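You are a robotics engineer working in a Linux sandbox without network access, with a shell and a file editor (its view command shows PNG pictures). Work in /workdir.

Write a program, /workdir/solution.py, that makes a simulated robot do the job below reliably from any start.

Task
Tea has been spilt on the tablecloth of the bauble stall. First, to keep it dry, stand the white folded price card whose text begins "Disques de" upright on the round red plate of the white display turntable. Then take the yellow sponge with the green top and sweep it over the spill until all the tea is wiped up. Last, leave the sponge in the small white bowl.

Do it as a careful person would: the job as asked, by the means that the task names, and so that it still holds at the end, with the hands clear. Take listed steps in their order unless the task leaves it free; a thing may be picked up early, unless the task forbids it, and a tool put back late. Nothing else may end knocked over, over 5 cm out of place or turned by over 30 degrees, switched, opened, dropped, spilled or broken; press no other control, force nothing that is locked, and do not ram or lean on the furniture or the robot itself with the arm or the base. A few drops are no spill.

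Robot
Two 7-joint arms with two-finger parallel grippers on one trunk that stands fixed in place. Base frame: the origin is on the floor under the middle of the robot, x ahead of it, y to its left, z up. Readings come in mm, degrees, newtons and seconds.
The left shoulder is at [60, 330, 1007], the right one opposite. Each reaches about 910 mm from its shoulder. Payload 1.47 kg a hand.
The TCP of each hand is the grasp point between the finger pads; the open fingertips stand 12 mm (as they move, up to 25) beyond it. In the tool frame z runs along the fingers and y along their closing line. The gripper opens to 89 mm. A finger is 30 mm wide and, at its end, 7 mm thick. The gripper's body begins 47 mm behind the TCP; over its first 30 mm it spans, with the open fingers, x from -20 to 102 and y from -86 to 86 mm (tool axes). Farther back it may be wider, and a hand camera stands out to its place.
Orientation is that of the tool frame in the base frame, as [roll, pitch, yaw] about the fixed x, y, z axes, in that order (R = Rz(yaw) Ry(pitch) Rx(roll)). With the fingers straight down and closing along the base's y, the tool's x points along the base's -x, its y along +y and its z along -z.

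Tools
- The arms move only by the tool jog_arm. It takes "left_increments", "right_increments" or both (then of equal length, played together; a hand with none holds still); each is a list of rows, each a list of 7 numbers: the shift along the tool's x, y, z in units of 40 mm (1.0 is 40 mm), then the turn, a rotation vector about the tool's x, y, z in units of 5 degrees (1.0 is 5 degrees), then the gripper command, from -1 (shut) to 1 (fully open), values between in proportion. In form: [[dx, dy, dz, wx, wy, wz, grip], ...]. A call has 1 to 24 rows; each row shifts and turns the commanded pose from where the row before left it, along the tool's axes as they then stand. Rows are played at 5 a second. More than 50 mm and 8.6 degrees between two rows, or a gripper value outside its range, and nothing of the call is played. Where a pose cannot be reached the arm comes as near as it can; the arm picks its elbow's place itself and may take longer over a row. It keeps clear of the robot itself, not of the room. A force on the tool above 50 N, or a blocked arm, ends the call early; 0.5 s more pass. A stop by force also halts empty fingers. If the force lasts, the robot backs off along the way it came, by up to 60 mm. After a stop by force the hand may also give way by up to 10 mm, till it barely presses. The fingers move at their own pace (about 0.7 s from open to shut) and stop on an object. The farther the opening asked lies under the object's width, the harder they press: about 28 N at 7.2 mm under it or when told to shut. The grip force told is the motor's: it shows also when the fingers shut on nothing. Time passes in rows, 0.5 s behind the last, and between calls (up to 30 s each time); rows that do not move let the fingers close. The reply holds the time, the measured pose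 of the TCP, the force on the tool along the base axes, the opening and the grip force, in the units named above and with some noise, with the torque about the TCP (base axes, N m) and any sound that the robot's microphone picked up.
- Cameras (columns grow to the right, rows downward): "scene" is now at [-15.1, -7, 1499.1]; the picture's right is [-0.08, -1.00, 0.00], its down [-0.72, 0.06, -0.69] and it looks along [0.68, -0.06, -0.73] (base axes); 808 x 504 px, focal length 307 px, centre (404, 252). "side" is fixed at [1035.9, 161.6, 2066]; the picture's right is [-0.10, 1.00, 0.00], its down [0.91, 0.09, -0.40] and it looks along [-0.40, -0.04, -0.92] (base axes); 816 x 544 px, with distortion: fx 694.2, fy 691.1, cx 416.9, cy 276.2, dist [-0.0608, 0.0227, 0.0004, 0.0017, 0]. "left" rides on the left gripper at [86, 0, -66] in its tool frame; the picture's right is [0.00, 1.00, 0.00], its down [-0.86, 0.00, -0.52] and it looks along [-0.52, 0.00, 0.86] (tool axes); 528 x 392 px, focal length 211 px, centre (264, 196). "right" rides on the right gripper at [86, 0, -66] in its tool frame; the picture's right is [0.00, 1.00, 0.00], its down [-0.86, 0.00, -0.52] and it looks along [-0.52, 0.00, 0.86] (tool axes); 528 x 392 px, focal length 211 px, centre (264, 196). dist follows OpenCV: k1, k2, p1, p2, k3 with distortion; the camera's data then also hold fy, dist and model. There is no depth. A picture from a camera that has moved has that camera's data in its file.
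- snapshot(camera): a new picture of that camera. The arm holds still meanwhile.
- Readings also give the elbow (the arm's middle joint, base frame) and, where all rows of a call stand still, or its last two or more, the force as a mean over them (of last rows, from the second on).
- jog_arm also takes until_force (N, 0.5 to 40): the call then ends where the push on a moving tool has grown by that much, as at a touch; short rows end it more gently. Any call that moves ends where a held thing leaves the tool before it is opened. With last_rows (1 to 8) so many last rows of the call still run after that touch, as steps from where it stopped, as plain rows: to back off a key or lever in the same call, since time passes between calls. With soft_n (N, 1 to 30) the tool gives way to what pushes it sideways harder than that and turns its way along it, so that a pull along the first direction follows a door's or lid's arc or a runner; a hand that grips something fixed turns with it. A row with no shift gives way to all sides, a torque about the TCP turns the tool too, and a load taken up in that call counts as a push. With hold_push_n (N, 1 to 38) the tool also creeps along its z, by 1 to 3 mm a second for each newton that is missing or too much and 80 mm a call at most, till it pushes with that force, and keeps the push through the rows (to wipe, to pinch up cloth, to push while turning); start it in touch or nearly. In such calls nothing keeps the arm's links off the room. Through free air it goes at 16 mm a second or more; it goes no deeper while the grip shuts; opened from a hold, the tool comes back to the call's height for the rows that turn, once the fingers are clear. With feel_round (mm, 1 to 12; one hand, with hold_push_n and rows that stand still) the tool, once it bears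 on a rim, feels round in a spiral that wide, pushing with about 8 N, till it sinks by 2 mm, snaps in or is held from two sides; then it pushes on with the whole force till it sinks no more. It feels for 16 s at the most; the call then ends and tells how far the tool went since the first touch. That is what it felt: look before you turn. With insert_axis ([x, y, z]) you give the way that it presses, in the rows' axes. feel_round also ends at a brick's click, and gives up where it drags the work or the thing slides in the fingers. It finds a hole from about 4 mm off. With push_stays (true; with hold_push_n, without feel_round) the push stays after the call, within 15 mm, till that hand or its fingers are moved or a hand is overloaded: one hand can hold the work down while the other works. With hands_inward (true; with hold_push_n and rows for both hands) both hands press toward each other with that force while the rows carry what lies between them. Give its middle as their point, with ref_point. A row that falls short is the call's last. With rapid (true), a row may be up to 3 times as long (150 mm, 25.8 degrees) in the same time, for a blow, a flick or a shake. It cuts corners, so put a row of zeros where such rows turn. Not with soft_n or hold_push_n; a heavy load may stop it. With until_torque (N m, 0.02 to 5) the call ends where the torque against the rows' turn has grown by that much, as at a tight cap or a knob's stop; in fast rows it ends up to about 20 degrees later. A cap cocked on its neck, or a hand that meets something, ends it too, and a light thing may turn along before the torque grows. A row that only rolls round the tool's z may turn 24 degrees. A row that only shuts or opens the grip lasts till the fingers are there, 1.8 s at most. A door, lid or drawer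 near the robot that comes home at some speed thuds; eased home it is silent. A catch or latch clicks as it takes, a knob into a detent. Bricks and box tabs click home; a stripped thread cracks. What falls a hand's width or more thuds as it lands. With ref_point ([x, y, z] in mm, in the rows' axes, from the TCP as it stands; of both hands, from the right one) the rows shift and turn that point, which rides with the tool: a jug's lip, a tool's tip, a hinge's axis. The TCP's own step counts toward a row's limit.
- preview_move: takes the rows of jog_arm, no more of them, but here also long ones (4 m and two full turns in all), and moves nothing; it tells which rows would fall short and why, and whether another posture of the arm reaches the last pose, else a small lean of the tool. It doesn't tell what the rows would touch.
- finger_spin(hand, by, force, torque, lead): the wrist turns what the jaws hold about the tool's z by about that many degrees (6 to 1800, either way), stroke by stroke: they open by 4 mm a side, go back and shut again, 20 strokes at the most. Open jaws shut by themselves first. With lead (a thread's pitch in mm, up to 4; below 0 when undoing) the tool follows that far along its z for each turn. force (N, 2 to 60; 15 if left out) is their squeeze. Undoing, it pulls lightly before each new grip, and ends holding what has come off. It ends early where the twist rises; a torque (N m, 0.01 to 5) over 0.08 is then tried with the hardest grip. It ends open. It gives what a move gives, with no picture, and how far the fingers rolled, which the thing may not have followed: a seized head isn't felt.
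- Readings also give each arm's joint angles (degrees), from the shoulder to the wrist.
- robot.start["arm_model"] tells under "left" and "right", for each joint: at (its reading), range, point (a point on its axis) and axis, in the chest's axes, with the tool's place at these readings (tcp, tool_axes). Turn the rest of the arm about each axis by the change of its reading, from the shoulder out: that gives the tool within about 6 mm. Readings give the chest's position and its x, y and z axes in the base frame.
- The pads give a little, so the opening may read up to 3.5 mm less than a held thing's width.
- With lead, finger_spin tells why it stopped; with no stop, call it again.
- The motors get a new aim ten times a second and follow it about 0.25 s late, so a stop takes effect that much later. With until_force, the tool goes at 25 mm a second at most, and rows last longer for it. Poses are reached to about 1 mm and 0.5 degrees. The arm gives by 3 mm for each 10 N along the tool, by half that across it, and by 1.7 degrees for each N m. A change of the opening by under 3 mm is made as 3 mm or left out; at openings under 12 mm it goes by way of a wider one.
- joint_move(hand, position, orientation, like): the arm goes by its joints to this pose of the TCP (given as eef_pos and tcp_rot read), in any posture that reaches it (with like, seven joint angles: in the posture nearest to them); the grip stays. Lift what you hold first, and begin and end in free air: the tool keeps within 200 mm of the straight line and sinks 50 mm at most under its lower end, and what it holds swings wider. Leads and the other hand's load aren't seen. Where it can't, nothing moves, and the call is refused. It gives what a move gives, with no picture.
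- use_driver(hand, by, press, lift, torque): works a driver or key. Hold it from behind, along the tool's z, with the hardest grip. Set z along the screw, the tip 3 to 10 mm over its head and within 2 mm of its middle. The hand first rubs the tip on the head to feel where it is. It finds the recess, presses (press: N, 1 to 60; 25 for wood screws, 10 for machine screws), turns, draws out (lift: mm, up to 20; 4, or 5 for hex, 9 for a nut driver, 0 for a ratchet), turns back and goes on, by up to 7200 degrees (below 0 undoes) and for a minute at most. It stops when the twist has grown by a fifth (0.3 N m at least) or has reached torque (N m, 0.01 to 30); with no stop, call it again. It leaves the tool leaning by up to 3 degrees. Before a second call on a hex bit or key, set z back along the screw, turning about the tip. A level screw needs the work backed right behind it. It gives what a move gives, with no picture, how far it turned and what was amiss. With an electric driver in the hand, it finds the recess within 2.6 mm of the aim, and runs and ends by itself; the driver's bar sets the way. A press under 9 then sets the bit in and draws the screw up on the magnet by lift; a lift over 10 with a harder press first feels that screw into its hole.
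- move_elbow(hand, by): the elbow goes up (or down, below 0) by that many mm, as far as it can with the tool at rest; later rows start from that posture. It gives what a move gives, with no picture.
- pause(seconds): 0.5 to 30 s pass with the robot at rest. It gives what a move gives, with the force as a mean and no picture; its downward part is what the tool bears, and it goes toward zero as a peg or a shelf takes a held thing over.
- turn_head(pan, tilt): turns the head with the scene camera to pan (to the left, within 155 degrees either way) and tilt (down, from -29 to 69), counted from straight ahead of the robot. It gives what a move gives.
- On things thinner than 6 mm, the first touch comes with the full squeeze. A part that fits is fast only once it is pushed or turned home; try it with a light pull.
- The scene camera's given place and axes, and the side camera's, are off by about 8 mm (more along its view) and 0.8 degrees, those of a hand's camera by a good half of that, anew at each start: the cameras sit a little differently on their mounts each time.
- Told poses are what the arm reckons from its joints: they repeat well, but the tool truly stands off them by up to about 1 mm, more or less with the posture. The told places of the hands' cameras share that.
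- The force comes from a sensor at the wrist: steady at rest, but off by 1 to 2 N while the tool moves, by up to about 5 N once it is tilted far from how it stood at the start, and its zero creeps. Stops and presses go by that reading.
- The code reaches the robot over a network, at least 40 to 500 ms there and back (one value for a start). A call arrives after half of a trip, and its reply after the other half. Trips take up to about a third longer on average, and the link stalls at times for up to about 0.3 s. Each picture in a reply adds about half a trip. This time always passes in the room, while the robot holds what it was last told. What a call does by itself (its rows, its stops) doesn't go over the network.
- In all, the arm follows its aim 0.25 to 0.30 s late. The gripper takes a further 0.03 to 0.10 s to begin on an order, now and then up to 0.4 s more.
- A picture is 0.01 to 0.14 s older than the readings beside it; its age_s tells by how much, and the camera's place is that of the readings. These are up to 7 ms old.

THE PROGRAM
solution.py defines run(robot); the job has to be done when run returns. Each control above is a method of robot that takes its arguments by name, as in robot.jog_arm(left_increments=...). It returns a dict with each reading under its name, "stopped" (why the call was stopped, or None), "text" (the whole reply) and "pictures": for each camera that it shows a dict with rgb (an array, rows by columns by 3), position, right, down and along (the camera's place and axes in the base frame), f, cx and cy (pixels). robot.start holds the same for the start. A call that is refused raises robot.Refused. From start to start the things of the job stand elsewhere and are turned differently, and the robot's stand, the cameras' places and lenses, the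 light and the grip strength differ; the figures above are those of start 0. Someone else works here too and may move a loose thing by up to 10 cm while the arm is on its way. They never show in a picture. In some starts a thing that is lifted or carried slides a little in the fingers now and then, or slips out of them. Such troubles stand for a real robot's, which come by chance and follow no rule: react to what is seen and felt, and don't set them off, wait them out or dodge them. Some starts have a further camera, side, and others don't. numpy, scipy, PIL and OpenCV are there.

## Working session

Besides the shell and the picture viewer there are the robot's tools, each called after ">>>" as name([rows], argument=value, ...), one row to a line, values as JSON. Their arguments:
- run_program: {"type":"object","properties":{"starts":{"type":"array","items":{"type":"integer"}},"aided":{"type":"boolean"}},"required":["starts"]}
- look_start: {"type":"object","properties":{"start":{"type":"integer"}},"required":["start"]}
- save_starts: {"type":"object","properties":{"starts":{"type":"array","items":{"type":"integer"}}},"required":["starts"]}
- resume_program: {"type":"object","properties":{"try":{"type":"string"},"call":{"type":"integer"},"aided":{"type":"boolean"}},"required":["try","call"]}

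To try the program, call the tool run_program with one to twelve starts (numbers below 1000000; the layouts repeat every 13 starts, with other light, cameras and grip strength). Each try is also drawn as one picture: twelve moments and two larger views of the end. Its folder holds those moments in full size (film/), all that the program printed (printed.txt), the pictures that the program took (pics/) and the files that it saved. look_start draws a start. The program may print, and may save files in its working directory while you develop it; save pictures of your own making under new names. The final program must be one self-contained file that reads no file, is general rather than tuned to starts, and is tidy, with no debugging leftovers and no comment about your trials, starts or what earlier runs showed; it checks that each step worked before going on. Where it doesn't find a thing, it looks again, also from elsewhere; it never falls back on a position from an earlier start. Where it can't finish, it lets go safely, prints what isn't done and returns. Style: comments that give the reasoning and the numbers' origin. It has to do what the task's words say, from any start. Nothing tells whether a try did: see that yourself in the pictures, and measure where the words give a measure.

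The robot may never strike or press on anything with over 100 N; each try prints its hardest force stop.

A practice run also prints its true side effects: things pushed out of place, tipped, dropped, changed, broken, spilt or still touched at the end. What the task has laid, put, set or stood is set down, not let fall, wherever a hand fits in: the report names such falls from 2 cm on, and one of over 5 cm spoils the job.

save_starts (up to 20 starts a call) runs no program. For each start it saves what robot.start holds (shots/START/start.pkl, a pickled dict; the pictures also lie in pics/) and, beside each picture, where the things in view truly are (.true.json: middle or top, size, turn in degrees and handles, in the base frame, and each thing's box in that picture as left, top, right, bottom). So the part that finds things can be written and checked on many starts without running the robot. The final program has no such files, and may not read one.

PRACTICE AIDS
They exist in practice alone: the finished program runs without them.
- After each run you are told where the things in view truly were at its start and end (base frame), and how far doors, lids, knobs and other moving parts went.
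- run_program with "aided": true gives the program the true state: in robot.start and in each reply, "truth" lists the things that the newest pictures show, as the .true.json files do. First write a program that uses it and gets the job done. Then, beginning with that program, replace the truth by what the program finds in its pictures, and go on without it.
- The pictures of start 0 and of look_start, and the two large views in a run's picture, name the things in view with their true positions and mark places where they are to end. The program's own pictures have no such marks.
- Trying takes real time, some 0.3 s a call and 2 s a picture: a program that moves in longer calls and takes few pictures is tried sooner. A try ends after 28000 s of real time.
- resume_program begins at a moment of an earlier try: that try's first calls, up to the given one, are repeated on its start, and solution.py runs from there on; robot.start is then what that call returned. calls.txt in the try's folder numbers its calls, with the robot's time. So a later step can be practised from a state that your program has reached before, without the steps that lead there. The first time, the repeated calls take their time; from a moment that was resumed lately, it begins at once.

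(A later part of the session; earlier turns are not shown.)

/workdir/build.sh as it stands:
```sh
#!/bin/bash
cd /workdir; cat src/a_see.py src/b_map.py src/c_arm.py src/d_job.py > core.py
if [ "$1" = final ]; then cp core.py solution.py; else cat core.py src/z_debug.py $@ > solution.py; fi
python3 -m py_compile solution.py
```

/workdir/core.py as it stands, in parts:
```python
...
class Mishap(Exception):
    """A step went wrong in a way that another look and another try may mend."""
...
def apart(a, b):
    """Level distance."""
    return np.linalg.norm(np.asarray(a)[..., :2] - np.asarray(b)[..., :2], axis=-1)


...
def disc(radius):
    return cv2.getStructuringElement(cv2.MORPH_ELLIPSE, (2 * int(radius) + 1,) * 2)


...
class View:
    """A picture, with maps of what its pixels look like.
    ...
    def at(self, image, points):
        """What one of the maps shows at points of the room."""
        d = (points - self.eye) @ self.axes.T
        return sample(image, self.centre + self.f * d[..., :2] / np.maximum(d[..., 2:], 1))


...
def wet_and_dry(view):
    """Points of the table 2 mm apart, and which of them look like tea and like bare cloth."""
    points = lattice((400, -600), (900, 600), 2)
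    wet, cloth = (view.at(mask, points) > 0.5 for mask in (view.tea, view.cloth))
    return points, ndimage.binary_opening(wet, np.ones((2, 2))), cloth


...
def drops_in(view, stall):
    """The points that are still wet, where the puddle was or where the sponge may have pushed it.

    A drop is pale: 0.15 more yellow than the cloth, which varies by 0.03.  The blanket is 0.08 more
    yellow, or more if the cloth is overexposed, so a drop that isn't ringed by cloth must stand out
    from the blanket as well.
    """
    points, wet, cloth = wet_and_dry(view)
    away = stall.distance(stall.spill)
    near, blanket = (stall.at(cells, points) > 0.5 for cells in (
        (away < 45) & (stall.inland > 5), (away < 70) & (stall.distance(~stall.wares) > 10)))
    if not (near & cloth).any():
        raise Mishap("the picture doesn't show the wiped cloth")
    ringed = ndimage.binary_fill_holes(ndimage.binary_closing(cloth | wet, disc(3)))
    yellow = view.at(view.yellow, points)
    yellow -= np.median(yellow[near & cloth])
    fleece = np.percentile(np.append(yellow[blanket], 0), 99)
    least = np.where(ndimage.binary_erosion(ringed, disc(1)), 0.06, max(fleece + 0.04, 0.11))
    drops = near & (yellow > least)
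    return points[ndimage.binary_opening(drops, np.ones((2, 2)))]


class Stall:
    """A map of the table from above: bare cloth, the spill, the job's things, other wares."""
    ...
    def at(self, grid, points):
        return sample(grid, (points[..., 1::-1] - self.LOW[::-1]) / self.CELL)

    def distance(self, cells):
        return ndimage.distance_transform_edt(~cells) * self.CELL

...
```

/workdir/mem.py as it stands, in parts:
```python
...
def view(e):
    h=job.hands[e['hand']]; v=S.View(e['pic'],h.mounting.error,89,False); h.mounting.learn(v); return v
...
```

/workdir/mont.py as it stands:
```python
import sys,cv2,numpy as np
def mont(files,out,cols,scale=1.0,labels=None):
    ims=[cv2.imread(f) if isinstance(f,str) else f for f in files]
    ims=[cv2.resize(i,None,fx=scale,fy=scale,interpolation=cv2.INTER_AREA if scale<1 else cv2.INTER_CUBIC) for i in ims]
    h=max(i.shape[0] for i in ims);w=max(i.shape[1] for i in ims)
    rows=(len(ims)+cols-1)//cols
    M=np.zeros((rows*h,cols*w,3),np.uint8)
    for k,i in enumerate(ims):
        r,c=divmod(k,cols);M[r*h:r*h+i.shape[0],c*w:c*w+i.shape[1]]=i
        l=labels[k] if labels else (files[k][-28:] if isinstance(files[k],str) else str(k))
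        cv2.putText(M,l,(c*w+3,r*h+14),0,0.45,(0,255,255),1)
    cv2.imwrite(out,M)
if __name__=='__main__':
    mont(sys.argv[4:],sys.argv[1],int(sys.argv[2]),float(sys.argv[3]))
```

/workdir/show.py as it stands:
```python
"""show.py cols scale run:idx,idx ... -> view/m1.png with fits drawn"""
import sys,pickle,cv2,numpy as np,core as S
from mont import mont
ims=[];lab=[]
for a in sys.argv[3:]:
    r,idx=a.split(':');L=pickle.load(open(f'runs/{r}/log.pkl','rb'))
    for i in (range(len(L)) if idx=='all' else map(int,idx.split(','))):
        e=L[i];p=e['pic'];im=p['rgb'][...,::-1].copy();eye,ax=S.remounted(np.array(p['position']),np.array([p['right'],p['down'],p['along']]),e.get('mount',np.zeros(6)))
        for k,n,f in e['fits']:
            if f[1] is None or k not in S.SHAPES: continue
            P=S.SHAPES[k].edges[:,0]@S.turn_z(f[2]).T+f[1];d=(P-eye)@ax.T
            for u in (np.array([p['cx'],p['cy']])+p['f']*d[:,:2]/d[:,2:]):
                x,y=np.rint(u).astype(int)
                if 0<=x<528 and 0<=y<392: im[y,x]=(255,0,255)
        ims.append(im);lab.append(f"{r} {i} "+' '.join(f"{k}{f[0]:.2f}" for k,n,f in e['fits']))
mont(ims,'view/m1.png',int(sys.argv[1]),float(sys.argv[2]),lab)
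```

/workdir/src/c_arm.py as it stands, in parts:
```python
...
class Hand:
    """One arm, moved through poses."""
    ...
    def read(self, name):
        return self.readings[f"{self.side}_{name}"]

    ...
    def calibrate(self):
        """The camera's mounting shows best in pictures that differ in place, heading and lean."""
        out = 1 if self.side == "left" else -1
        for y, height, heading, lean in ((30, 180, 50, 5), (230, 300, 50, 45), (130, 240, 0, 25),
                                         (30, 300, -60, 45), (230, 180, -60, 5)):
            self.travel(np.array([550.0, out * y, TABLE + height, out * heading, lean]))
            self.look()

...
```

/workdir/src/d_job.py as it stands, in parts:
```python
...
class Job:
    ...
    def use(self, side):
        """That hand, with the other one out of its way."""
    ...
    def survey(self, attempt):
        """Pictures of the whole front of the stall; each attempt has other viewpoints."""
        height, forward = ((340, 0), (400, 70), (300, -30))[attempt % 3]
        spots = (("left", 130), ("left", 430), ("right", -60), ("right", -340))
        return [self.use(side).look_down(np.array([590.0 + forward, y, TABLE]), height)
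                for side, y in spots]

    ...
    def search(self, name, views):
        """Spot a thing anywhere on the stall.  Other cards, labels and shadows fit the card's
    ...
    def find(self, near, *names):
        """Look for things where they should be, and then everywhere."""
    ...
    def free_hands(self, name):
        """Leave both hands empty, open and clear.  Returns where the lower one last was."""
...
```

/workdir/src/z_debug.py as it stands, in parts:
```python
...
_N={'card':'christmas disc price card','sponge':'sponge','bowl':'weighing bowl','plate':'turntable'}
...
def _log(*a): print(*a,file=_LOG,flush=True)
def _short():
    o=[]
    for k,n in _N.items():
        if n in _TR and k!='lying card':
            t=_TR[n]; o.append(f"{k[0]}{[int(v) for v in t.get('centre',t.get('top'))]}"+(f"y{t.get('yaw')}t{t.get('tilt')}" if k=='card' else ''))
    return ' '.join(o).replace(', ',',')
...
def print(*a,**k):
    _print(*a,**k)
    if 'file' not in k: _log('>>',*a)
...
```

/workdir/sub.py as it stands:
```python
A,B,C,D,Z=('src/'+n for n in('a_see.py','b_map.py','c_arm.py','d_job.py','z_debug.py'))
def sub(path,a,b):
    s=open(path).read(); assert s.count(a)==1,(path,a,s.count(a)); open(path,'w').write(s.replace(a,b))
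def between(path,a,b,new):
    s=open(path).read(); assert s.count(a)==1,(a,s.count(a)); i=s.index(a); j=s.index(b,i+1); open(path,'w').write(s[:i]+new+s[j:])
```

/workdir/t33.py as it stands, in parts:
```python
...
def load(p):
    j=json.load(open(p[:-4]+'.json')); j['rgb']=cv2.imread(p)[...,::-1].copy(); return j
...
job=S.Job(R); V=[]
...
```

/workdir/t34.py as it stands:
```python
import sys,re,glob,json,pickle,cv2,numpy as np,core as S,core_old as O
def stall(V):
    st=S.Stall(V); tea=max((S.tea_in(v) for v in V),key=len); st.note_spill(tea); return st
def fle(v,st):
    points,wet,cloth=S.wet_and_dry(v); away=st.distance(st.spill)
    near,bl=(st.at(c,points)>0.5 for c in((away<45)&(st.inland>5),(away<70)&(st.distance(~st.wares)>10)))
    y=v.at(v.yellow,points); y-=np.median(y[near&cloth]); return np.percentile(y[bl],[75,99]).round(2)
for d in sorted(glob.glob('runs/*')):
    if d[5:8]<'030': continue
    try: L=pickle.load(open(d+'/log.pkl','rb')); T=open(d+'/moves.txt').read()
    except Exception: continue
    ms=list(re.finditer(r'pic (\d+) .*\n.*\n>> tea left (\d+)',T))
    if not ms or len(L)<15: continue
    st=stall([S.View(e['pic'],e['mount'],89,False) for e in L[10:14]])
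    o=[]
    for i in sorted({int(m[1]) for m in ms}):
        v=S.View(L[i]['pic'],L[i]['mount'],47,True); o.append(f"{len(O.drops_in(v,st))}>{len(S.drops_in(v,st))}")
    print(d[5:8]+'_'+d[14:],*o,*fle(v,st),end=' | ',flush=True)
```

```bash
cd /workdir && export OMP_NUM_THREADS=1 OPENBLAS_NUM_THREADS=1 && cat > t35.py <<'E'
exec(open('t33.py').read().split('ims=[]')[0])
from scipy import ndimage
for n in ('153','185'):
    j=load(f'{d}/pics/{n}_right.png'); v=S.View(j,job.hands['right'].mounting.error,47,True)
    points,wet,cloth=S.wet_and_dry(v); away=st.distance(st.spill)
    near,bl=(st.at(c,points)>0.5 for c in((away<45)&(st.inland>5),(away<70)&(st.distance(~st.wares)>10)))
    ringed=ndimage.binary_erosion(ndimage.binary_fill_holes(ndimage.binary_closing(cloth|wet,S.disc(3))),S.disc(1))
    y=v.at(v.yellow,points); y-=np.median(y[near&cloth]); print('fleece',np.percentile(y[bl],[50,99]))
    i,k=np.unravel_index(S.apart(points,(689,-61)).argmin(),wet.shape); sl=np.s_[i-4:i+5,k-5:k+5]
    for nm,a in (('y',(y*100).round()),('wet',wet),('cloth',cloth),('ringed',ringed),('near',near),('wares',st.at(st.wares,points)>0.5)): print(nm); print(a[sl].astype(int)[::-1,::-1])
    sp=S.apart(points,(677,-143))<8; print('speck',y[sp].max())
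    break
E
python3 t35.py
```

```text
fleece [0.07294267 0.11083878]
y
[[ 1  7  8  8  8  8  5  5  7  8]
 [ 1  9  8  8  8  9  7  4  5  7]
 [ 1  9  9  9  8  8  8  7  5  7]
 [ 1  8  9  9  9  9  9  9  8  8]
 [ 2  6  7  8  9  9  8  8  8  9]
 [ 2  3  4  4  5  5  5  6  6  7]
 [ 1  1  2  2  2  3  3  3  4  5]
 [ 0  0  0  1  1  1  1  2  2  3]
 [-1 -1 -1 -1  0  0  0  0  1  1]]
wet
[[0 0 0 0 0 0 0 0 0 0]
 [0 0 0 0 0 0 0 0 0 0]
 [0 0 0 0 0 0 0 0 0 0]
 [0 0 0 0 0 0 0 0 0 0]
 [0 0 0 0 0 0 0 0 0 0]
 [0 0 0 0 0 0 0 0 0 0]
 [0 0 0 0 0 0 0 0 0 0]
 [0 0 0 0 0 0 0 0 0 0]
 [0 0 0 0 0 0 0 0 0 0]]
cloth
[[0 0 0 0 0 0 0 0 0 0]
 [0 1 1 0 0 0 0 0 0 0]
 [0 1 1 1 1 0 0 0 0 0]
 [0 1 1 1 1 0 0 0 0 0]
 [0 1 1 1 1 0 0 0 0 0]
 [1 1 1 1 1 1 1 1 1 1]
 [1 1 1 1 1 1 1 1 1 1]
 [1 1 1 1 1 1 1 1 1 1]
 [1 1 1 1 1 1 1 1 1 1]]
ringed
[[0 0 0 0 0 0 0 0 0 0]
 [0 0 0 0 0 0 0 0 0 0]
 [0 0 1 0 0 0 0 0 0 0]
 [0 0 1 1 1 0 0 0 0 0]
 [0 0 1 1 1 1 0 0 0 0]
 [0 1 1 1 1 1 1 1 0 0]
 [0 1 1 1 1 1 1 1 1 1]
 [0 1 1 1 1 1 1 1 1 1]
 [0 1 1 1 1 1 1 1 1 1]]
near
[[0 0 0 0 0 0 0 0 0 0]
 [0 0 0 0 0 0 0 0 0 0]
 [0 0 0 1 1 1 1 1 1 1]
 [0 0 1 1 1 1 1 1 1 1]
 [0 1 1 1 1 1 1 1 1 1]
 [1 1 1 1 1 1 1 1 1 1]
 [1 1 1 1 1 1 1 1 1 1]
 [1 1 1 1 1 1 1 1 1 1]
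 [1 1 1 1 1 1 1 1 1 1]]
wares
[[1 1 1 0 0 0 0 1 1 1]
 [1 1 0 0 0 0 0 0 1 1]
 [0 0 0 0 0 0 0 0 0 0]
 [0 0 0 0 0 0 0 0 0 0]
 [0 0 0 0 0 0 0 0 0 0]
 [0 0 0 0 0 0 0 0 0 0]
 [0 0 0 0 0 0 0 0 0 0]
 [0 0 0 0 0 0 0 0 0 0]
 [0 0 0 0 0 0 0 0 0 0]]
speck 0.06449673
```

```bash
cd /workdir && export OMP_NUM_THREADS=1 OPENBLAS_NUM_THREADS=1 && python3 - <<'E'
from sub import *
sub(B,'ndimage.binary_erosion(ringed, disc(1))','ndimage.binary_erosion(ringed, disc(4))')
sub(B,'''    yellow, or more if the cloth is overexposed, so a drop that isn't ringed by cloth must stand out
    from the blanket as well.''','''    yellow, or more if the cloth is overexposed, and the last 6 mm of its hem are as smooth as cloth.
    So a drop that isn't ringed by 8 mm of cloth must stand out from the blanket as well.''')
E
./build.sh; python3 t33.py 2>&1 | tail -3; python3 t34.py
```

```text
    return umr_minimum(a, axis, None, out, keepdims, initial, where)
ValueError: zero-size array to reduction operation minimum which has no identity
030_29 0>0 0.05 0.08 | 030_30 0>0 0.03 0.05 | 030_31 0>0 0.04 0.07 | 030_32 0>0 0.04 0.07 | 030_33 0>0 0.04 0.06 | 030_34 0>0 0.05 0.07 | 031_35 0>0 0.01 0.05 | 031_37 37>37 0.03 0.07 | 031_38 21>21 0.04 0.06 | 031_39 0>0 0.01 0.05 | 031_40 0>0 0.03 0.05 | 031_41 17>17 0.04 0.06 | 031_49 0>0 0.03 0.06 | 033_37 0>0 0.03 0.07 | 033_38 0>0 0.05 0.07 | 033_41 0>0 0.04 0.06 | 034_35 27>27 0>0 0.01 0.05 | 034_39 156>156 0>0 0.02 0.05 | 034_41 18>18 0>0 0.04 0.07 | 035_52 90>82 7>0 0.02 0.05 | 035_53 0>0 0>0 0.02 0.05 | 035_54 0>0 0>0 0.05 0.07 | 035_55 23>23 0>0 0.04 0.06 | 035_56 0>0 0>0 0.04 0.07 | 035_57 11>11 0>0 0.03 0.06 | 036_52 10>10 0>0 0.02 0.05 | 036_58 0>0 0>0 0.03 0.07 | 036_60 43>36 0>0 0.04 0.06 | 038_59 125>123 0>0 0.04 0.06 | 038_61 6>0 0>0 0.02 0.05 | 038_62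 0>0 0>0 0.03 0.06 | 038_63 0>0 0>0 0.03 0.06 | 038_64 0>0 0>0 0.05 0.07 | 038_65 0>0 0>0 0.02 0.05 | 041_102 0>0 0>0 0.03 0.07 | 041_105 0>0 0>0 0.03 0.05 | 041_107 0>0 0>0 0.04 0.06 | 041_109 0>0 0>0 0.03 0.06 | 041_111 13>4 0>0 0.05 0.07 | 042_68 72>67 0>0 0.04 0.05 | 042_70 128>128 0>0 0.04 0.06 | 042_81 0>0 0>0 0.04 0.06 | 042_83 24>24 0>0 0.04 0.06 | 042_94 0>0 0>0 0.04 0.06 | 042_96 0>0 0>0 0.04 0.07 | 
```

View /workdir/runs/043_start201/film.png

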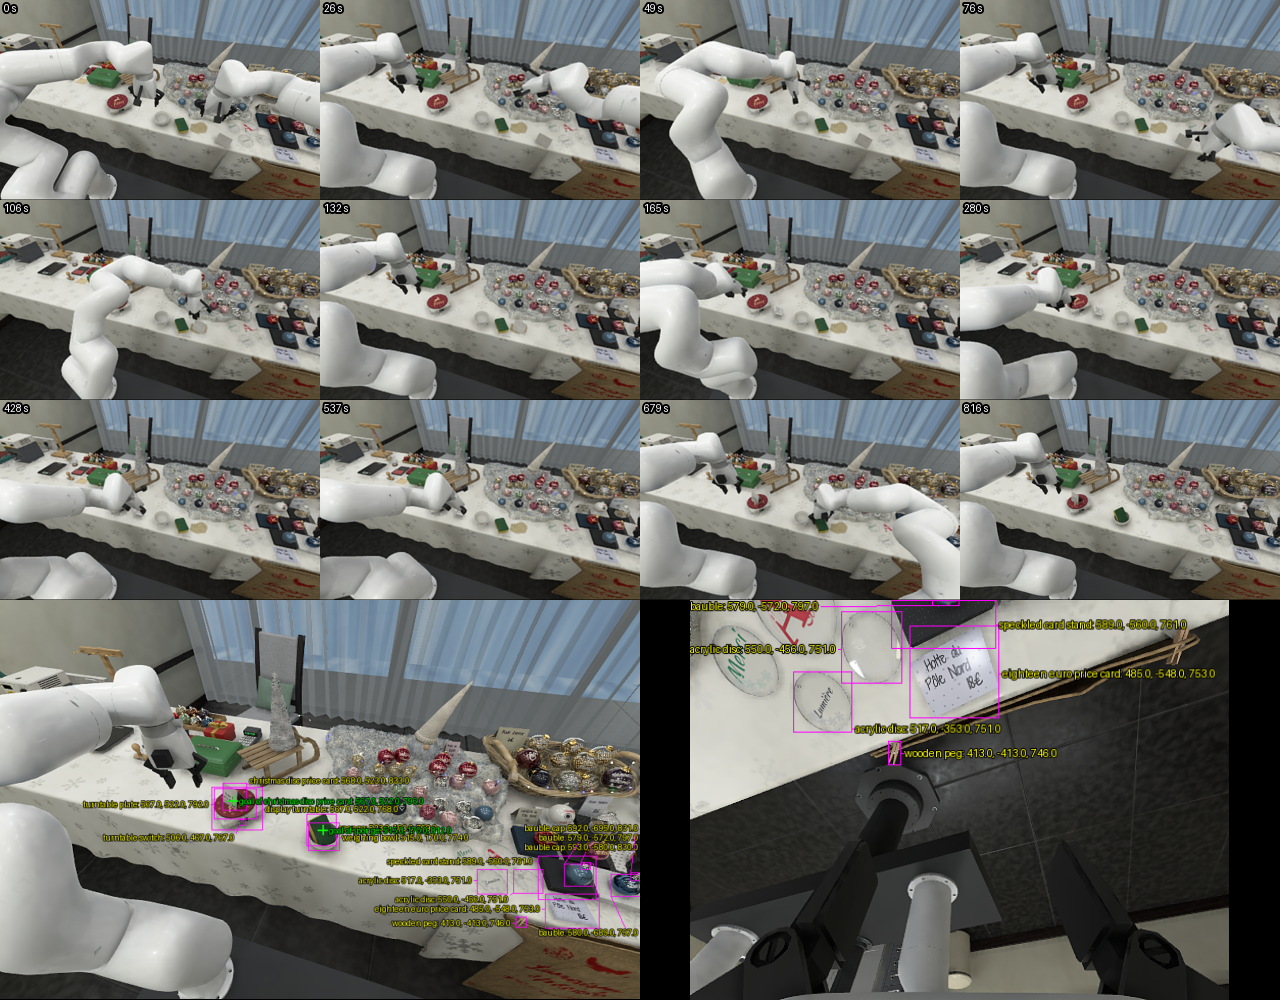

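```bash
cd /workdir && export OMP_NUM_THREADS=1 OPENBLAS_NUM_THREADS=1 && python3 - <<'E'
from sub import *
between(B,'def drops_in(','class Stall:','''def drops_in(view, stall):
    """The points that are still wet, where the puddle was or where the sponge may have pushed it.

    A drop is pale: 0.15 more yellow than the cloth, which varies by 0.03.  The blanket is 0.08 more
    yellow, or more if the cloth is overexposed, so a patch that isn't ringed by cloth on all sides
    must stand out from the blanket as well.
    """
    points, wet, cloth = wet_and_dry(view)
    away = stall.distance(stall.spill)
    near, blanket = (stall.at(cells, points) > 0.5 for cells in (
        (away < 45) & (stall.inland > 5), (away < 70) & (stall.distance(~stall.wares) > 10)))
    if not (near & cloth).any():
        raise Mishap("the picture doesn't show the wiped cloth")
    yellow = view.at(view.yellow, points)
    yellow -= np.median(yellow[near & cloth])
    patches, _ = ndimage.label(yellow > 0.06)
    within = ndimage.binary_fill_holes(ndimage.binary_closing(cloth | wet, disc(3)))
    ringed = (patches > 0) & ~np.isin(patches, patches[~within])
    fleece = np.percentile(np.append(yellow[blanket], 0), 99)
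    drops = near & (ringed | (yellow > max(fleece + 0.04, 0.11)))
    return points[ndimage.binary_opening(drops, np.ones((2, 2)))]


''')
E
./build.sh; sed -i 's/print(n,len(dr),dr.*$/print(n,len(dr),dr[:,:2].round().tolist()[:3])/' t33.py; python3 t33.py 2>&1 | tail -3; python3 t34.py
```

```text
153 0 []
185 0 []
030_29 0>0 0.05 0.08 | 030_30 0>0 0.03 0.05 | 030_31 0>0 0.04 0.07 | 030_32 0>0 0.04 0.07 | 030_33 0>0 0.04 0.06 | 030_34 0>0 0.05 0.07 | 031_35 0>0 0.01 0.05 | 031_37 37>37 0.03 0.07 | 031_38 21>21 0.04 0.06 | 031_39 0>0 0.01 0.05 | 031_40 0>0 0.03 0.05 | 031_41 17>17 0.04 0.06 | 031_49 0>0 0.03 0.06 | 033_37 0>0 0.03 0.07 | 033_38 0>0 0.05 0.07 | 033_41 0>0 0.04 0.06 | 034_35 27>27 0>0 0.01 0.05 | 034_39 156>156 0>0 0.02 0.05 | 034_41 18>18 0>0 0.04 0.07 | 035_52 90>70 7>10 0.02 0.05 | 035_53 0>0 0>0 0.02 0.05 | 035_54 0>0 0>0 0.05 0.07 | 035_55 23>23 0>0 0.04 0.06 | 035_56 0>0 0>0 0.04 0.07 | 035_57 11>11 0>0 0.03 0.06 | 036_52 10>10 0>0 0.02 0.05 | 036_58 0>0 0>0 0.03 0.07 | 036_60 43>43 0>0 0.04 0.06 | 038_59 125>125 0>0 0.04 0.06 | 038_61 6>6 0>0 0.02 0.05 | 038_62 0>0 0>0 0.03 0.06 | 038_63 0>0 0>0 0.03 0.06 | 038_64 0>0 0>0 0.05 0.07 | 038_65 0>0 0>0 0.02 0.05 | 041_102 0>0 0>0 0.03 0.07 | 041_105 0>0 0>0 0.03 0.05 | 041_107 0>0 0>0 0.04 0.06 | 041_109 0>0 0>0 0.03 0.06 | 041_111 13>4 0>0 0.05 0.07 | 042_68 72>72 0>0 0.04 0.05 | 042_70 128>128 0>0 0.04 0.06 | 042_81 0>0 0>0 0.04 0.06 | 042_83 24>24 0>0 0.04 0.06 | 042_94 0>0 0>0 0.04 0.06 | 042_96 0>0 0>0 0.04 0.07 | 
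```

```bash
cd /workdir && ls runs/043_start201/pics/*.png | sed 's/.*\///' | tr '\n' ' '; echo; grep -n snapshot runs/043_start201/calls.txt | awk '{printf "%s@%s ", $1,$2}'; echo; cat mont.py; grep -v 'jog_arm$\|snapshot$\|joint_move$\|pause$' runs/043_start208/calls.txt | head; grep -v 'jog_arm$\|snapshot$\|joint_move$\|pause$' runs/043_start201/calls.txt | head
```

```text
000_left.png 000_right.png 000_scene.png 000_side.png 009_right.png 011_right.png 014_right.png 017_right.png 019_right.png 026_left.png 028_left.png 031_left.png 033_left.png 036_left.png 038_left.png 041_left.png 047_right.png 049_right.png 052_right.png 055_right.png 062_left.png 080_right.png 082_right.png 089_left.png 103_left.png 106_left.png 108_left.png 110_left.png 113_left.png 115_left.png 117_left.png 119_left.png 134_left.png 137_left.png 139_left.png 141_left.png 144_left.png 146_left.png 148_left.png 150_left.png 164_left.png 166_left.png 168_left.png 170_left.png 173_left.png 175_left.png 177_left.png 179_left.png 192_left.png 195_left.png 197_left.png 199_left.png 202_left.png 204_left.png 206_left.png 208_left.png 222_left.png 224_left.png 227_left.png 238_left.png 240_left.png 242_left.png 249_left.png 254_left.png 256_left.png 261_right.png 287_right.png 317_right.png 320_right.png 333_left.png 335_left.png 337_left.png 339_left.png 
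7:7@17.8 9:9@20.1 11:11@22.9 13:13@26.1 15:15@28.5 20:20@38.7 22:22@41.0 24:24@43.7 26:26@46.9 28:28@49.6 30:30@52.1 32:32@54.8 37:37@62.8 39:39@66.1 41:41@76.2 44:44@80.8 49:49@91.8 63:63@121.0 65:65@124.0 70:70@138.8 81:81@163.2 83:83@165.3 85:85@167.7 87:87@170.6 89:89@204.4 91:91@207.2 93:93@209.7 95:95@213.4 108:108@276.5 110:110@280.0 112:112@282.5 114:114@286.0 116:116@318.0 118:118@320.6 120:120@323.5 122:122@327.1 134:134@385.2 136:136@388.4 138:138@390.7 140:140@394.1 142:142@428.3 144:144@431.0 146:146@433.2 148:148@436.6 160:160@494.4 162:162@497.7 164:164@499.9 166:166@503.1 168:168@537.3 170:170@540.2 172:172@542.2 174:174@545.6 187:187@608.3 189:189@611.5 191:191@615.2 202:202@636.5 204:204@639.2 206:206@642.7 212:212@654.9 217:217@663.4 219:219@665.5 224:224@675.4 248:248@718.2 277:277@771.7 280:280@776.5 292:292@803.7 294:294@806.4 296:296@808.6 298:298@810.9 
import sys,cv2,numpy as np
def mont(files,out,cols,scale=1.0,labels=None):
    ims=[cv2.imread(f) if isinstance(f,str) else f for f in files]
    ims=[cv2.resize(i,None,fx=scale,fy=scale,interpolation=cv2.INTER_AREA if scale<1 else cv2.INTER_CUBIC) for i in ims]
    h=max(i.shape[0] for i in ims);w=max(i.shape[1] for i in ims)
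    rows=(len(ims)+cols-1)//cols
    M=np.zeros((rows*h,cols*w,3),np.uint8)
    for k,i in enumerate(ims):
        r,c=divmod(k,cols);M[r*h:r*h+i.shape[0],c*w:c*w+i.shape[1]]=i
        l=labels[k] if labels else (files[k][-28:] if isinstance(files[k],str) else str(k))
        cv2.putText(M,l,(c*w+3,r*h+14),0,0.45,(0,255,255),1)
    cv2.imwrite(out,M)
if __name__=='__main__':
    mont(sys.argv[4:],sys.argv[1],int(sys.argv[2]),float(sys.argv[3]))
```

```bash
cd /workdir && P=runs/043_start201/pics; python3 mont.py view/m1.png 4 0.7 $P/103_left.png $P/106_left.png $P/108_left.png $P/110_left.png $P/134_left.png $P/137_left.png $P/139_left.png $P/141_left.png $P/164_left.png $P/166_left.png $P/168_left.png $P/170_left.png $P/192_left.png $P/195_left.png $P/197_left.png $P/199_left.png
```

```text
(no output)
```

View /workdir/view/m1.png

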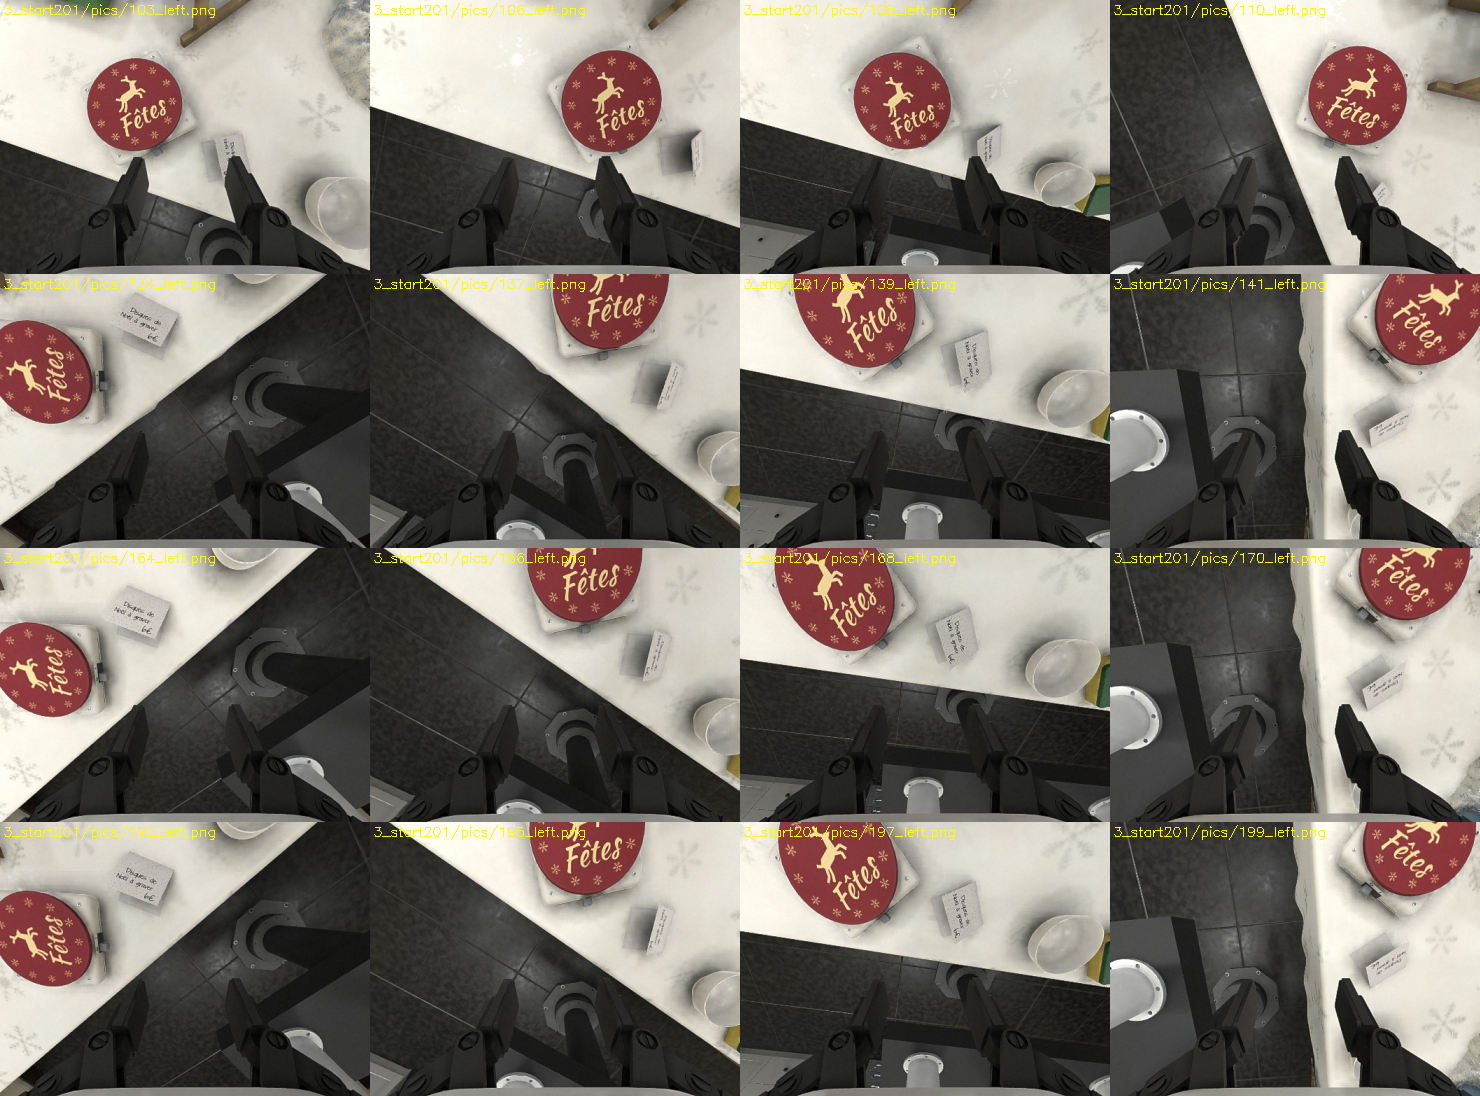

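```bash
cd /workdir && ls exp_*; sed -n 76,135p runs/043_start201/calls.txt | tr '\n' ';'; cat > exp_roll.py <<'E'

def _exp(robot):
    job=Job(robot)
    for side in job.hands: job.use(side).calibrate()
    views=job.survey(0); job.stall=Stall(views)
    for n in ('plate','sponge','bowl'): job.search(n,views)
    near=np.array(_TR[_N['card']]['centre'],float)
    _play=Hand.play
    def play(s,rows,**o):
        if 'hold_push_n' in o or (o.get('until_force')==3):
            _log('   before',_short())
        r=_play(s,rows,**o)
        if 'hold_push_n' in o or (o.get('until_force')==3):
            s.robot.snapshot(camera=s.side)
        return r
    Hand.play=play
    for k in range(4):
        try:
            job.find(near,'card'); print('stands'); break
        except Mishap as m:
            print(m); near=job.free_hands('card')
_run=_exp
E
./build.sh exp_roll.py
```

```text
exp_boom.py
exp_drop.py
exp_film.py
exp_park.py
exp_park2.py
exp_skimp.py
exp_wipe.py
76 154.6 s pause;77 156.0 s pause;78 157.7 s jog_arm;79 159.1 s jog_arm;80 163.0 s jog_arm;81 163.2 s snapshot;82 165.1 s jog_arm;83 165.3 s snapshot;84 167.5 s jog_arm;85 167.7 s snapshot;86 170.4 s jog_arm;87 170.6 s snapshot;88 204.2 s jog_arm;89 204.4 s snapshot;90 207.0 s jog_arm;91 207.2 s snapshot;92 209.5 s jog_arm;93 209.7 s snapshot;94 213.2 s jog_arm;95 213.4 s snapshot;96 248.6 s jog_arm;97 250.5 s jog_arm;98 254.4 s jog_arm;99 259.9 s jog_arm;100 265.5 s jog_arm;101 267.0 s jog_arm;102 268.7 s jog_arm;103 269.9 s pause;104 271.3 s pause;105 273.0 s jog_arm;106 274.5 s jog_arm;107 276.4 s jog_arm;108 276.5 s snapshot;109 279.8 s jog_arm;110 280.0 s snapshot;111 282.3 s jog_arm;112 282.5 s snapshot;113 285.9 s jog_arm;114 286.0 s snapshot;115 317.8 s jog_arm;116 318.0 s snapshot;117 320.5 s jog_arm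;118 320.6 s snapshot;119 323.3 s jog_arm;120 323.5 s snapshot;121 326.9 s jog_arm;122 327.1 s snapshot;123 363.2 s jog_arm;124 365.1 s jog_arm;125 369.0 s jog_arm;126 374.6 s jog_arm;127 376.2 s jog_arm;128 378.0 s jog_arm;129 379.1 s pause;130 380.5 s pause;131 382.2 s jog_arm;132 383.4 s jog_arm;133 385.0 s jog_arm;134 385.2 s snapshot;135 388.3 s jog_arm;
```

>>> resume_program(try="043_start201", call=95, aided=true)

```text
start 201: the program ran to its end; ended at 670 s after 156 calls; force stops 0; side effects: sponge was laid on the spill, not wiped over it; picture: runs/046_start201/film.png
truly, at the start (base frame, mm): christmas disc price card middle [464.0, -216.0, 787.0], turned 70.0 degrees; turntable top [567.0, 522.0, 796.0], turned -43.0 degrees; sponge middle [506.0, 37.0, 766.0]; weighing bowl middle [516.0, 170.0, 774.0], turned -91.0 degrees; bauble middle [691.0, -47.0, 814.0], turned -27.0 degrees; bauble cap middle [707.0, -15.0, 823.0], turned -27.0 degrees; acrylic disc middle [594.0, -287.0, 751.0], turned -52.0 degrees; bauble middle [720.0, -153.0, 787.0], turned -32.0 degrees; bauble middle [703.0, -223.0, 790.0], turned -33.0 degrees; bauble cap middle [723.0, -193.0, 797.0], turned -33.0 degrees; bauble cap middle [738.0, -123.0, 794.0], turned -32.0 degrees; acrylic disc middle [517.0, -353.0, 751.0], turned -60.0 degrees; bauble middle [699.0, 70.0, 786.0], turned -25.0 degrees; bauble cap middle [726.0, -273.0, 795.0], turned -36.0 degrees; turntable switch middle [506.0, 467.0, 767.0], slid to 0.0 (shut 0.0, open 14.0); bauble middle [704.0, -303.0, 789.0], turned -36.0 degrees
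truly, at the end (base frame, mm): christmas disc price card middle [518.0, 375.0, 787.0], turned -152.0 degrees; turntable top [567.0, 522.0, 796.0], turned -38.0 degrees; sponge middle [506.0, 37.0, 766.0]; weighing bowl middle [516.0, 170.0, 774.0], turned -91.0 degrees; turntable switch middle [506.0, 467.0, 767.0], slid to 0.0 (shut 0.0, open 14.0); turntable plate middle [567.0, 522.0, 792.0], turned to 4.9 degrees (shut 0.0, open 360.0); display turntable middle [567.0, 522.0, 768.0], turned -43.0 degrees; bauble cap middle [593.0, -580.0, 830.0], turned -56.0 degrees; eighteen euro price card middle [485.0, -548.0, 753.0], turned -86.0 degrees; bauble middle [579.0, -572.0, 797.0], turned -56.0 degrees; wooden peg middle [413.0, -413.0, 746.0], turned -90.0 degrees; bauble cap middle [592.0, -695.0, 831.0], turned -64.0 degrees; acrylic disc middle [550.0, -456.0, 751.0], turned -70.0 degrees; speckled card stand middle [589.0, -560.0, 761.0], turned -89.0 degrees; bauble middle [580.0, -689.0, 797.0], turned -64.0 degrees; acrylic disc middle [517.0, -353.0, 751.0], turned -60.0 degrees
truly, parts that move: turntable switch slides from 0 (shut) to 14 (open) mm: 0 at the start, 0 to 0 on the way, 0 at the end; turntable plate turns from 0 (shut) to 360 (open) degrees: 0 at the start, 0 to 4.9 on the way, 4.9 at the end; cash box key turns from 0 (shut) to 90 (open) degrees: 0 at the start, 0 to 0 on the way, 0 at the end
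the card had tumbled
the card had tumbled
the card had tumbled
the card had tumbled
```

```bash
cd /workdir && grep -v 'mounting' runs/046_start201/moves.txt | sed -n '/fit bowl/,$p' | grep -v 'fit sponge' | sed 's/ s\[.*$//' | cut -c1-210 | awk '/tumbled [0-9]/{c++} {print}' | grep -n -A9 'tumbled [0-9]' | head -90
```

```text
15:   tumbled 0.96 [536.5        347.         762.55437081] [ 0.01  0.95 -0.32] c[536,347,762]y-150.0t109
16-49 t315.1 l 22  [521.6,372.6,850.0] [179.5,0.0,-61.2] [0.5,0.2,0.0] 30.0 0.0 q [9,8,-14,127,3,44,-69]  
17-   before c[536,347,762]y-150.0t109
18-50 t317.1 l 6 {'until_force': 3} [522.3,372.9,824.3] [-179.9,-0.2,-61.1] [-0.2,0.2,0.2] 30.0 0.1 q [8,11,-14,128,4,39,-69]  
19-51 snap left pic 18 c[536,347,762]y-150.0t109
20-   before c[536,347,762]y-150.0t109
21-52 t321.2 l 16 {'hold_push_n': 3} [522.8,373.2,818.4] [-179.9,-0.2,-61.1] [0.1,0.7,2.3] 30.0 0.2 q [8,12,-14,128,5,38,-70]  
22-53 snap left pic 19 c[536,347,760]y-150.0t109
23-   before c[536,347,760]y-150.0t109
24-54 t327.0 l 24 {'hold_push_n': 3} [507.7,399.9,816.3] [-179.9,-0.2,-61.1] [0.5,0.6,2.0] 30.0 0.0 q [6,10,-15,131,4,37,-73]  
--
45:   tumbled 0.96 [535.5        346.         761.55437081] [ 0.01  0.95 -0.32] c[535,346,762]y-150.0t109
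46-71 t380.8 l 16  [439.8,282.4,926.6] [-179.9,-21.8,-23.3] [0.2,0.5,-0.4] 61.9 0.0 q [17,-27,-13,157,1,29,-19]  
47-72 snap left pic 26 c[535,346,762]y-150.0t109
48-73 t383.8 l 8  [438.8,405.2,927.3] [179.9,-20.1,27.3] [-0.3,-0.5,-0.3] 61.9 0.1 q [-11,-25,2,155,-9,31,25]  
49-74 snap left pic 27 c[535,346,762]y-150.0t109
50-75 t386.1 l 5  [520.1,342.7,947.4] [-180.0,-4.8,1.7] [-0.1,0.1,0.0] 61.9 0.1 q [0,-3,0,126,0,53,0]  
51-76 snap left pic 28 c[535,346,762]y-150.0t109
52-77 t390.0 l 12  [414.6,299.5,922.7] [179.7,-26.1,76.9] [-0.5,-0.3,0.1] 61.9 0.1 q [-10,-20,28,145,-20,55,105]  
53-78 snap left pic 29 c[535,346,762]y-150.0t109
54:   tumbled 0.97 [535.         346.         762.55437081] [ 0.01  0.95 -0.32] c[535,346,762]y-150.0t109
55-79 t425.4 l 22  [520.8,372.5,851.0] [180.0,0.0,-60.8] [0.1,0.3,0.0] 30.0 0.1 q [9,8,-15,127,3,44,-68]  
56-   before c[535,346,762]y-150.0t109
57-80 t427.4 l 6 {'until_force': 3} [520.3,372.1,823.8] [180.0,0.0,-60.7] [0.0,0.3,0.0] 30.0 0.0 q [9,11,-14,129,4,39,-69]  
58-81 snap left pic 30 c[535,346,762]y-150.0t109
59-   before c[535,346,762]y-150.0t109
60-82 t431.7 l 16 {'hold_push_n': 3} [520.3,372.1,818.0] [180.0,0.0,-60.7] [0.0,0.8,4.0] 30.0 0.1 q [9,12,-14,129,4,38,-69]  
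61-83 snap left pic 31 c[534,346,760]y-151.0t109
62-   before c[534,346,760]y-151.0t109
63-84 t437.5 l 24 {'hold_push_n': 3} [505.3,399.5,815.7] [180.0,-0.1,-60.7] [-0.6,0.1,2.5] 30.0 0.1 q [6,10,-15,132,4,37,-73]  
--
87:   tumbled 0.85 [544.         332.         761.55437081] [ 0.03  0.95 -0.32] c[543,332,762]y-151.0t109
88-103 t496.5 l 13  [458.0,247.1,918.6] [-179.8,-30.6,0.1] [-0.3,0.3,-0.6] 61.9 0.1 q [0,-24,13,161,-7,12,21]  
89-104 snap left pic 39 c[543,332,762]y-151.0t109
90-105 t498.6 l 5  [458.7,416.0,918.9] [179.5,-30.8,0.4] [0.0,0.1,-0.1] 61.9 0.1 q [6,-25,-22,161,-2,12,-14]  
91-106 snap left pic 40 c[543,332,762]y-151.0t109
92-107 t501.2 l 4  [528.8,332.3,946.6] [-179.9,-4.6,0.3] [0.0,0.5,-0.4] 61.9 0.0 q [9,-2,-10,124,0,53,0]  
93-108 snap left pic 41 c[543,332,762]y-151.0t109
94-109 t504.9 l 9  [415.4,307.5,915.3] [-179.9,-36.5,50.4] [-0.4,-0.3,-0.3] 61.9 0.1 q [-7,-29,26,158,-35,38,94]  
95-110 snap left pic 42 c[543,332,762]y-151.0t109
96:   tumbled 0.96 [543.5        332.         763.05437081] [ 0.01  0.95 -0.32] c[543,332,762]y-151.0t109
97-111 t539.7 l 19  [529.2,357.7,851.7] [179.7,-0.2,-61.2] [0.1,0.2,0.0] 30.0 0.0 q [30,11,-34,126,9,45,-71]  
98-   before c[543,332,762]y-151.0t109
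99-112 t541.6 l 6 {'until_force': 3} [528.8,358.1,824.8] [-179.6,0.1,-61.2] [0.1,0.2,0.0] 30.0 0.0 q [32,14,-36,127,12,40,-73]  
100-113 snap left pic 43 c[543,332,762]y-151.0t109
101-   before c[543,332,762]y-151.0t109
102-114 t545.8 l 16 {'hold_push_n': 3} [528.7,357.9,817.7] [-179.7,0.1,-61.2] [0.1,0.4,2.5] 30.0 0.1 q [31,15,-35,127,13,39,-74]  
103-115 snap left pic 44 c[543,332,759]y-151.0t109
104-   before c[543,332,759]y-151.0t109
105-116 t551.6 l 24 {'hold_push_n': 3} [513.7,385.6,814.0] [-179.6,0.0,-61.2] [0.0,0.5,2.5] 30.0 0.5 q [29,14,-36,130,13,38,-77]  
--
126:   tumbled 0.95 [544.         330.         762.05437081] [ 0.01  0.95 -0.32] c[543,330,762]y-151.0t109
127-133 t603.7 l 12  [458.1,244.8,919.9] [-179.8,-30.9,0.0] [0.1,-0.2,-0.3] 61.9 0.2 q [13,-23,-3,160,-28,14,36]  
128-134 snap left pic 51 c[543,330,762]y-151.0t109
129-135 t605.7 l 5  [459.2,415.4,918.6] [179.6,-30.5,-0.1] [-0.3,0.2,-0.4] 61.9 0.0 q [17,-27,-37,160,-22,14,0]  
130-136 snap left pic 52 c[543,330,762]y-151.0t109
131-137 t607.7 l 4  [529.4,329.1,947.3] [-179.9,-4.6,0.0] [0.2,0.1,0.0] 61.9 0.1 q [34,-2,-33,123,-1,53,1]  
132-138 snap left pic 53 c[543,330,762]y-151.0t109
133-139 t610.7 l 9  [415.2,353.2,914.9] [-179.6,-36.4,-50.0] [0.8,0.5,-0.3] 61.9 0.1 q [36,-47,-60,160,-12,32,-59]  
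134-140 snap left pic 54 c[543,330,762]y-151.0t109
135:   tumbled 0.95 [544.         329.5        763.05437081] [ 0.01  0.95 -0.32] c[543,330,762]y-151.0t109
136-141 t643.3 l 8  [529.9,355.6,852.0] [179.8,-0.1,-61.5] [0.3,0.1,-0.1] 30.0 0.1 q [56,19,-62,125,23,48,-81]  
137-   before c[543,330,762]y-151.0t109
138-142 t645.2 l 6 {'until_force': 3} [530.0,355.5,824.7] [179.9,-0.2,-61.4] [0.2,0.4,0.1] 30.0 0.0 q [52,22,-57,126,27,44,-84]  
139-143 snap left pic 55 c[543,330,762]y-151.0t109
140-   before c[543,330,762]y-151.0t109
141-144 t649.5 l 16 {'hold_push_n': 3} [530.1,355.2,818.3] [179.9,-0.2,-61.4] [0.3,0.7,1.2] 30.0 0.4 q [51,23,-56,126,28,44,-85]  
142-145 snap left pic 56 c[543,330,760]y-151.0t109
143-   before c[543,330,760]y-151.0t109
144-146 t655.2 l 24 {'hold_push_n': 3} [515.2,382.3,815.9] [180.0,-0.3,-61.4] [1.0,1.2,2.0] 30.0 0.2 q [50,21,-57,129,27,42,-88]  
```

```bash
cd /workdir && grep -v 'mounting' runs/046_start201/moves.txt | sed 's/ s\[.*$//' | grep -A5 "24 {'hold_push_n" | cut -c1-190; python3 show.py 4 0.7 046_start201:18,19,20,21,30,31,32,33,43,44,45,46; cat exp_drop.py | head -40
```

```text
54 t327.0 l 24 {'hold_push_n': 3} [507.7,399.9,816.3] [-179.9,-0.2,-61.1] [0.5,0.6,2.0] 30.0 0.0 q [6,10,-15,131,4,37,-73]  
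55 snap left pic 20 c[527,361,784]y-150.0t68
   before c[527,361,784]y-150.0t68
56 t328.5 l 24 {'until_force': 3} [506.9,400.2,817.5] [-179.9,-0.2,-61.1] [-0.7,0.3,1.7] 30.0 0.5 q [6,10,-15,131,4,38,-73] stopped in row 3 (left hand): the force on the tool changed by as 
57 snap left pic 21 c[527,360,785]y-150.0t68
58 t330.5 l 5  [507.0,400.8,876.7] [-179.9,-0.2,-61.1] [0.2,0.5,0.0] 30.0 0.1 q [6,3,-15,128,1,47,-71]  
--
84 t437.5 l 24 {'hold_push_n': 3} [505.3,399.5,815.7] [180.0,-0.1,-60.7] [-0.6,0.1,2.5] 30.0 0.1 q [6,10,-15,132,4,37,-73]  
85 snap left pic 32 c[526,361,783]y-151.0t66
   before c[526,361,783]y-151.0t66
86 t443.3 l 24 {'until_force': 3} [489.3,428.9,789.7] [180.0,0.0,-61.2] [0.0,0.2,-0.2] 30.0 0.1 q [3,12,-16,134,6,33,-79]  
87 snap left pic 33 c[543,332,762]y-151.0t109
   before c[543,332,762]y-151.0t109
--
116 t551.6 l 24 {'hold_push_n': 3} [513.7,385.6,814.0] [-179.6,0.0,-61.2] [0.0,0.5,2.5] 30.0 0.5 q [29,14,-36,130,13,38,-77]  
117 snap left pic 45 c[535,346,783]y-151.0t65
   before c[535,346,783]y-151.0t65
118 t553.1 l 24 {'until_force': 3} [513.6,386.6,815.9] [179.8,0.1,-61.2] [-0.9,0.0,2.0] 29.6 0.0 q [29,14,-36,130,13,39,-77] stopped in row 3 (left hand): the force on the tool changed by as
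119 snap left pic 46 c[535,345,784]y-151.0t66
120 t555.3 l 5  [513.1,386.9,874.9] [179.9,0.2,-61.2] [0.2,0.3,0.1] 30.0 0.1 q [30,5,-38,127,4,48,-71]  
--
146 t655.2 l 24 {'hold_push_n': 3} [515.2,382.3,815.9] [180.0,-0.3,-61.4] [1.0,1.2,2.0] 30.0 0.2 q [50,21,-57,129,27,42,-88]  
147 snap left pic 57 c[535,343,783]y-151.0t69
   before c[535,343,783]y-151.0t69
148 t661.0 l 24 {'until_force': 3} [498.9,412.2,790.2] [180.0,0.3,-61.5] [0.0,0.2,-0.2] 30.0 0.1 q [44,23,-54,132,30,38,-93]  
149 snap left pic 58 c[518,375,787]y-152.0t0
   before c[518,375,787]y-152.0t0

_DROP={'n':0,'r':None,'job':None}
_play=Hand.play
def _pl(s,rows,**o):
    if _DROP['r'] and s.opening==16 and not o and len(rows)>2 and s.read('grasp_force')>1.2 and any(abs(r[0])+abs(r[1])>0.1 for r in rows):
        p=np.array(s.read('eef_pos')); R=s.rotation(); c=_DROP['job'].stall.things['plate'].place; d0=apart(p,c)
        for i,r in enumerate(rows):
            p=p+R@(40*np.array(r[:3])); R=R@Rotation.from_rotvec(5*np.array(r[3:6]),degrees=True).as_matrix()
            if apart(p,c)<_DROP['r']<d0:
                rows=[list(r) for r in rows[:i+3]]
                for r in rows[i:i+2]: r[6]=30/44.5-1
                _play(s,rows); _log('>> DROP at',p.round(),'r',round(_DROP['r']),_short()); _DROP['r']=None; _DROP['n']+=1
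                return 'injected drop'
    return _play(s,rows,**o)
Hand.play=_pl
def _exp(robot):
    job=Job(robot); _DROP['job']=job; job.take_stock()
    rng=np.random.default_rng(int(robot.start['left_eef_pos'][0]))
    try:
        for k in range(3):
            _DROP['r']=rng.uniform(55,105)
            job.persist('card',job.stand_card)
            _log('>> STANDS',_short())
            if k<2:
                def away():
                    if job.stall.things['card'].place[2]==TABLE: return True
                    hand=job.take('card',lambda side,lean:job.over_plate(side,lean)[0]); job.put_aside(hand,'card'); return True
                _DROP['r']=None; job.persist('card',away)
    except (Impossible,Mishap) as e: print('Stopped',e)
_run=_exp
```

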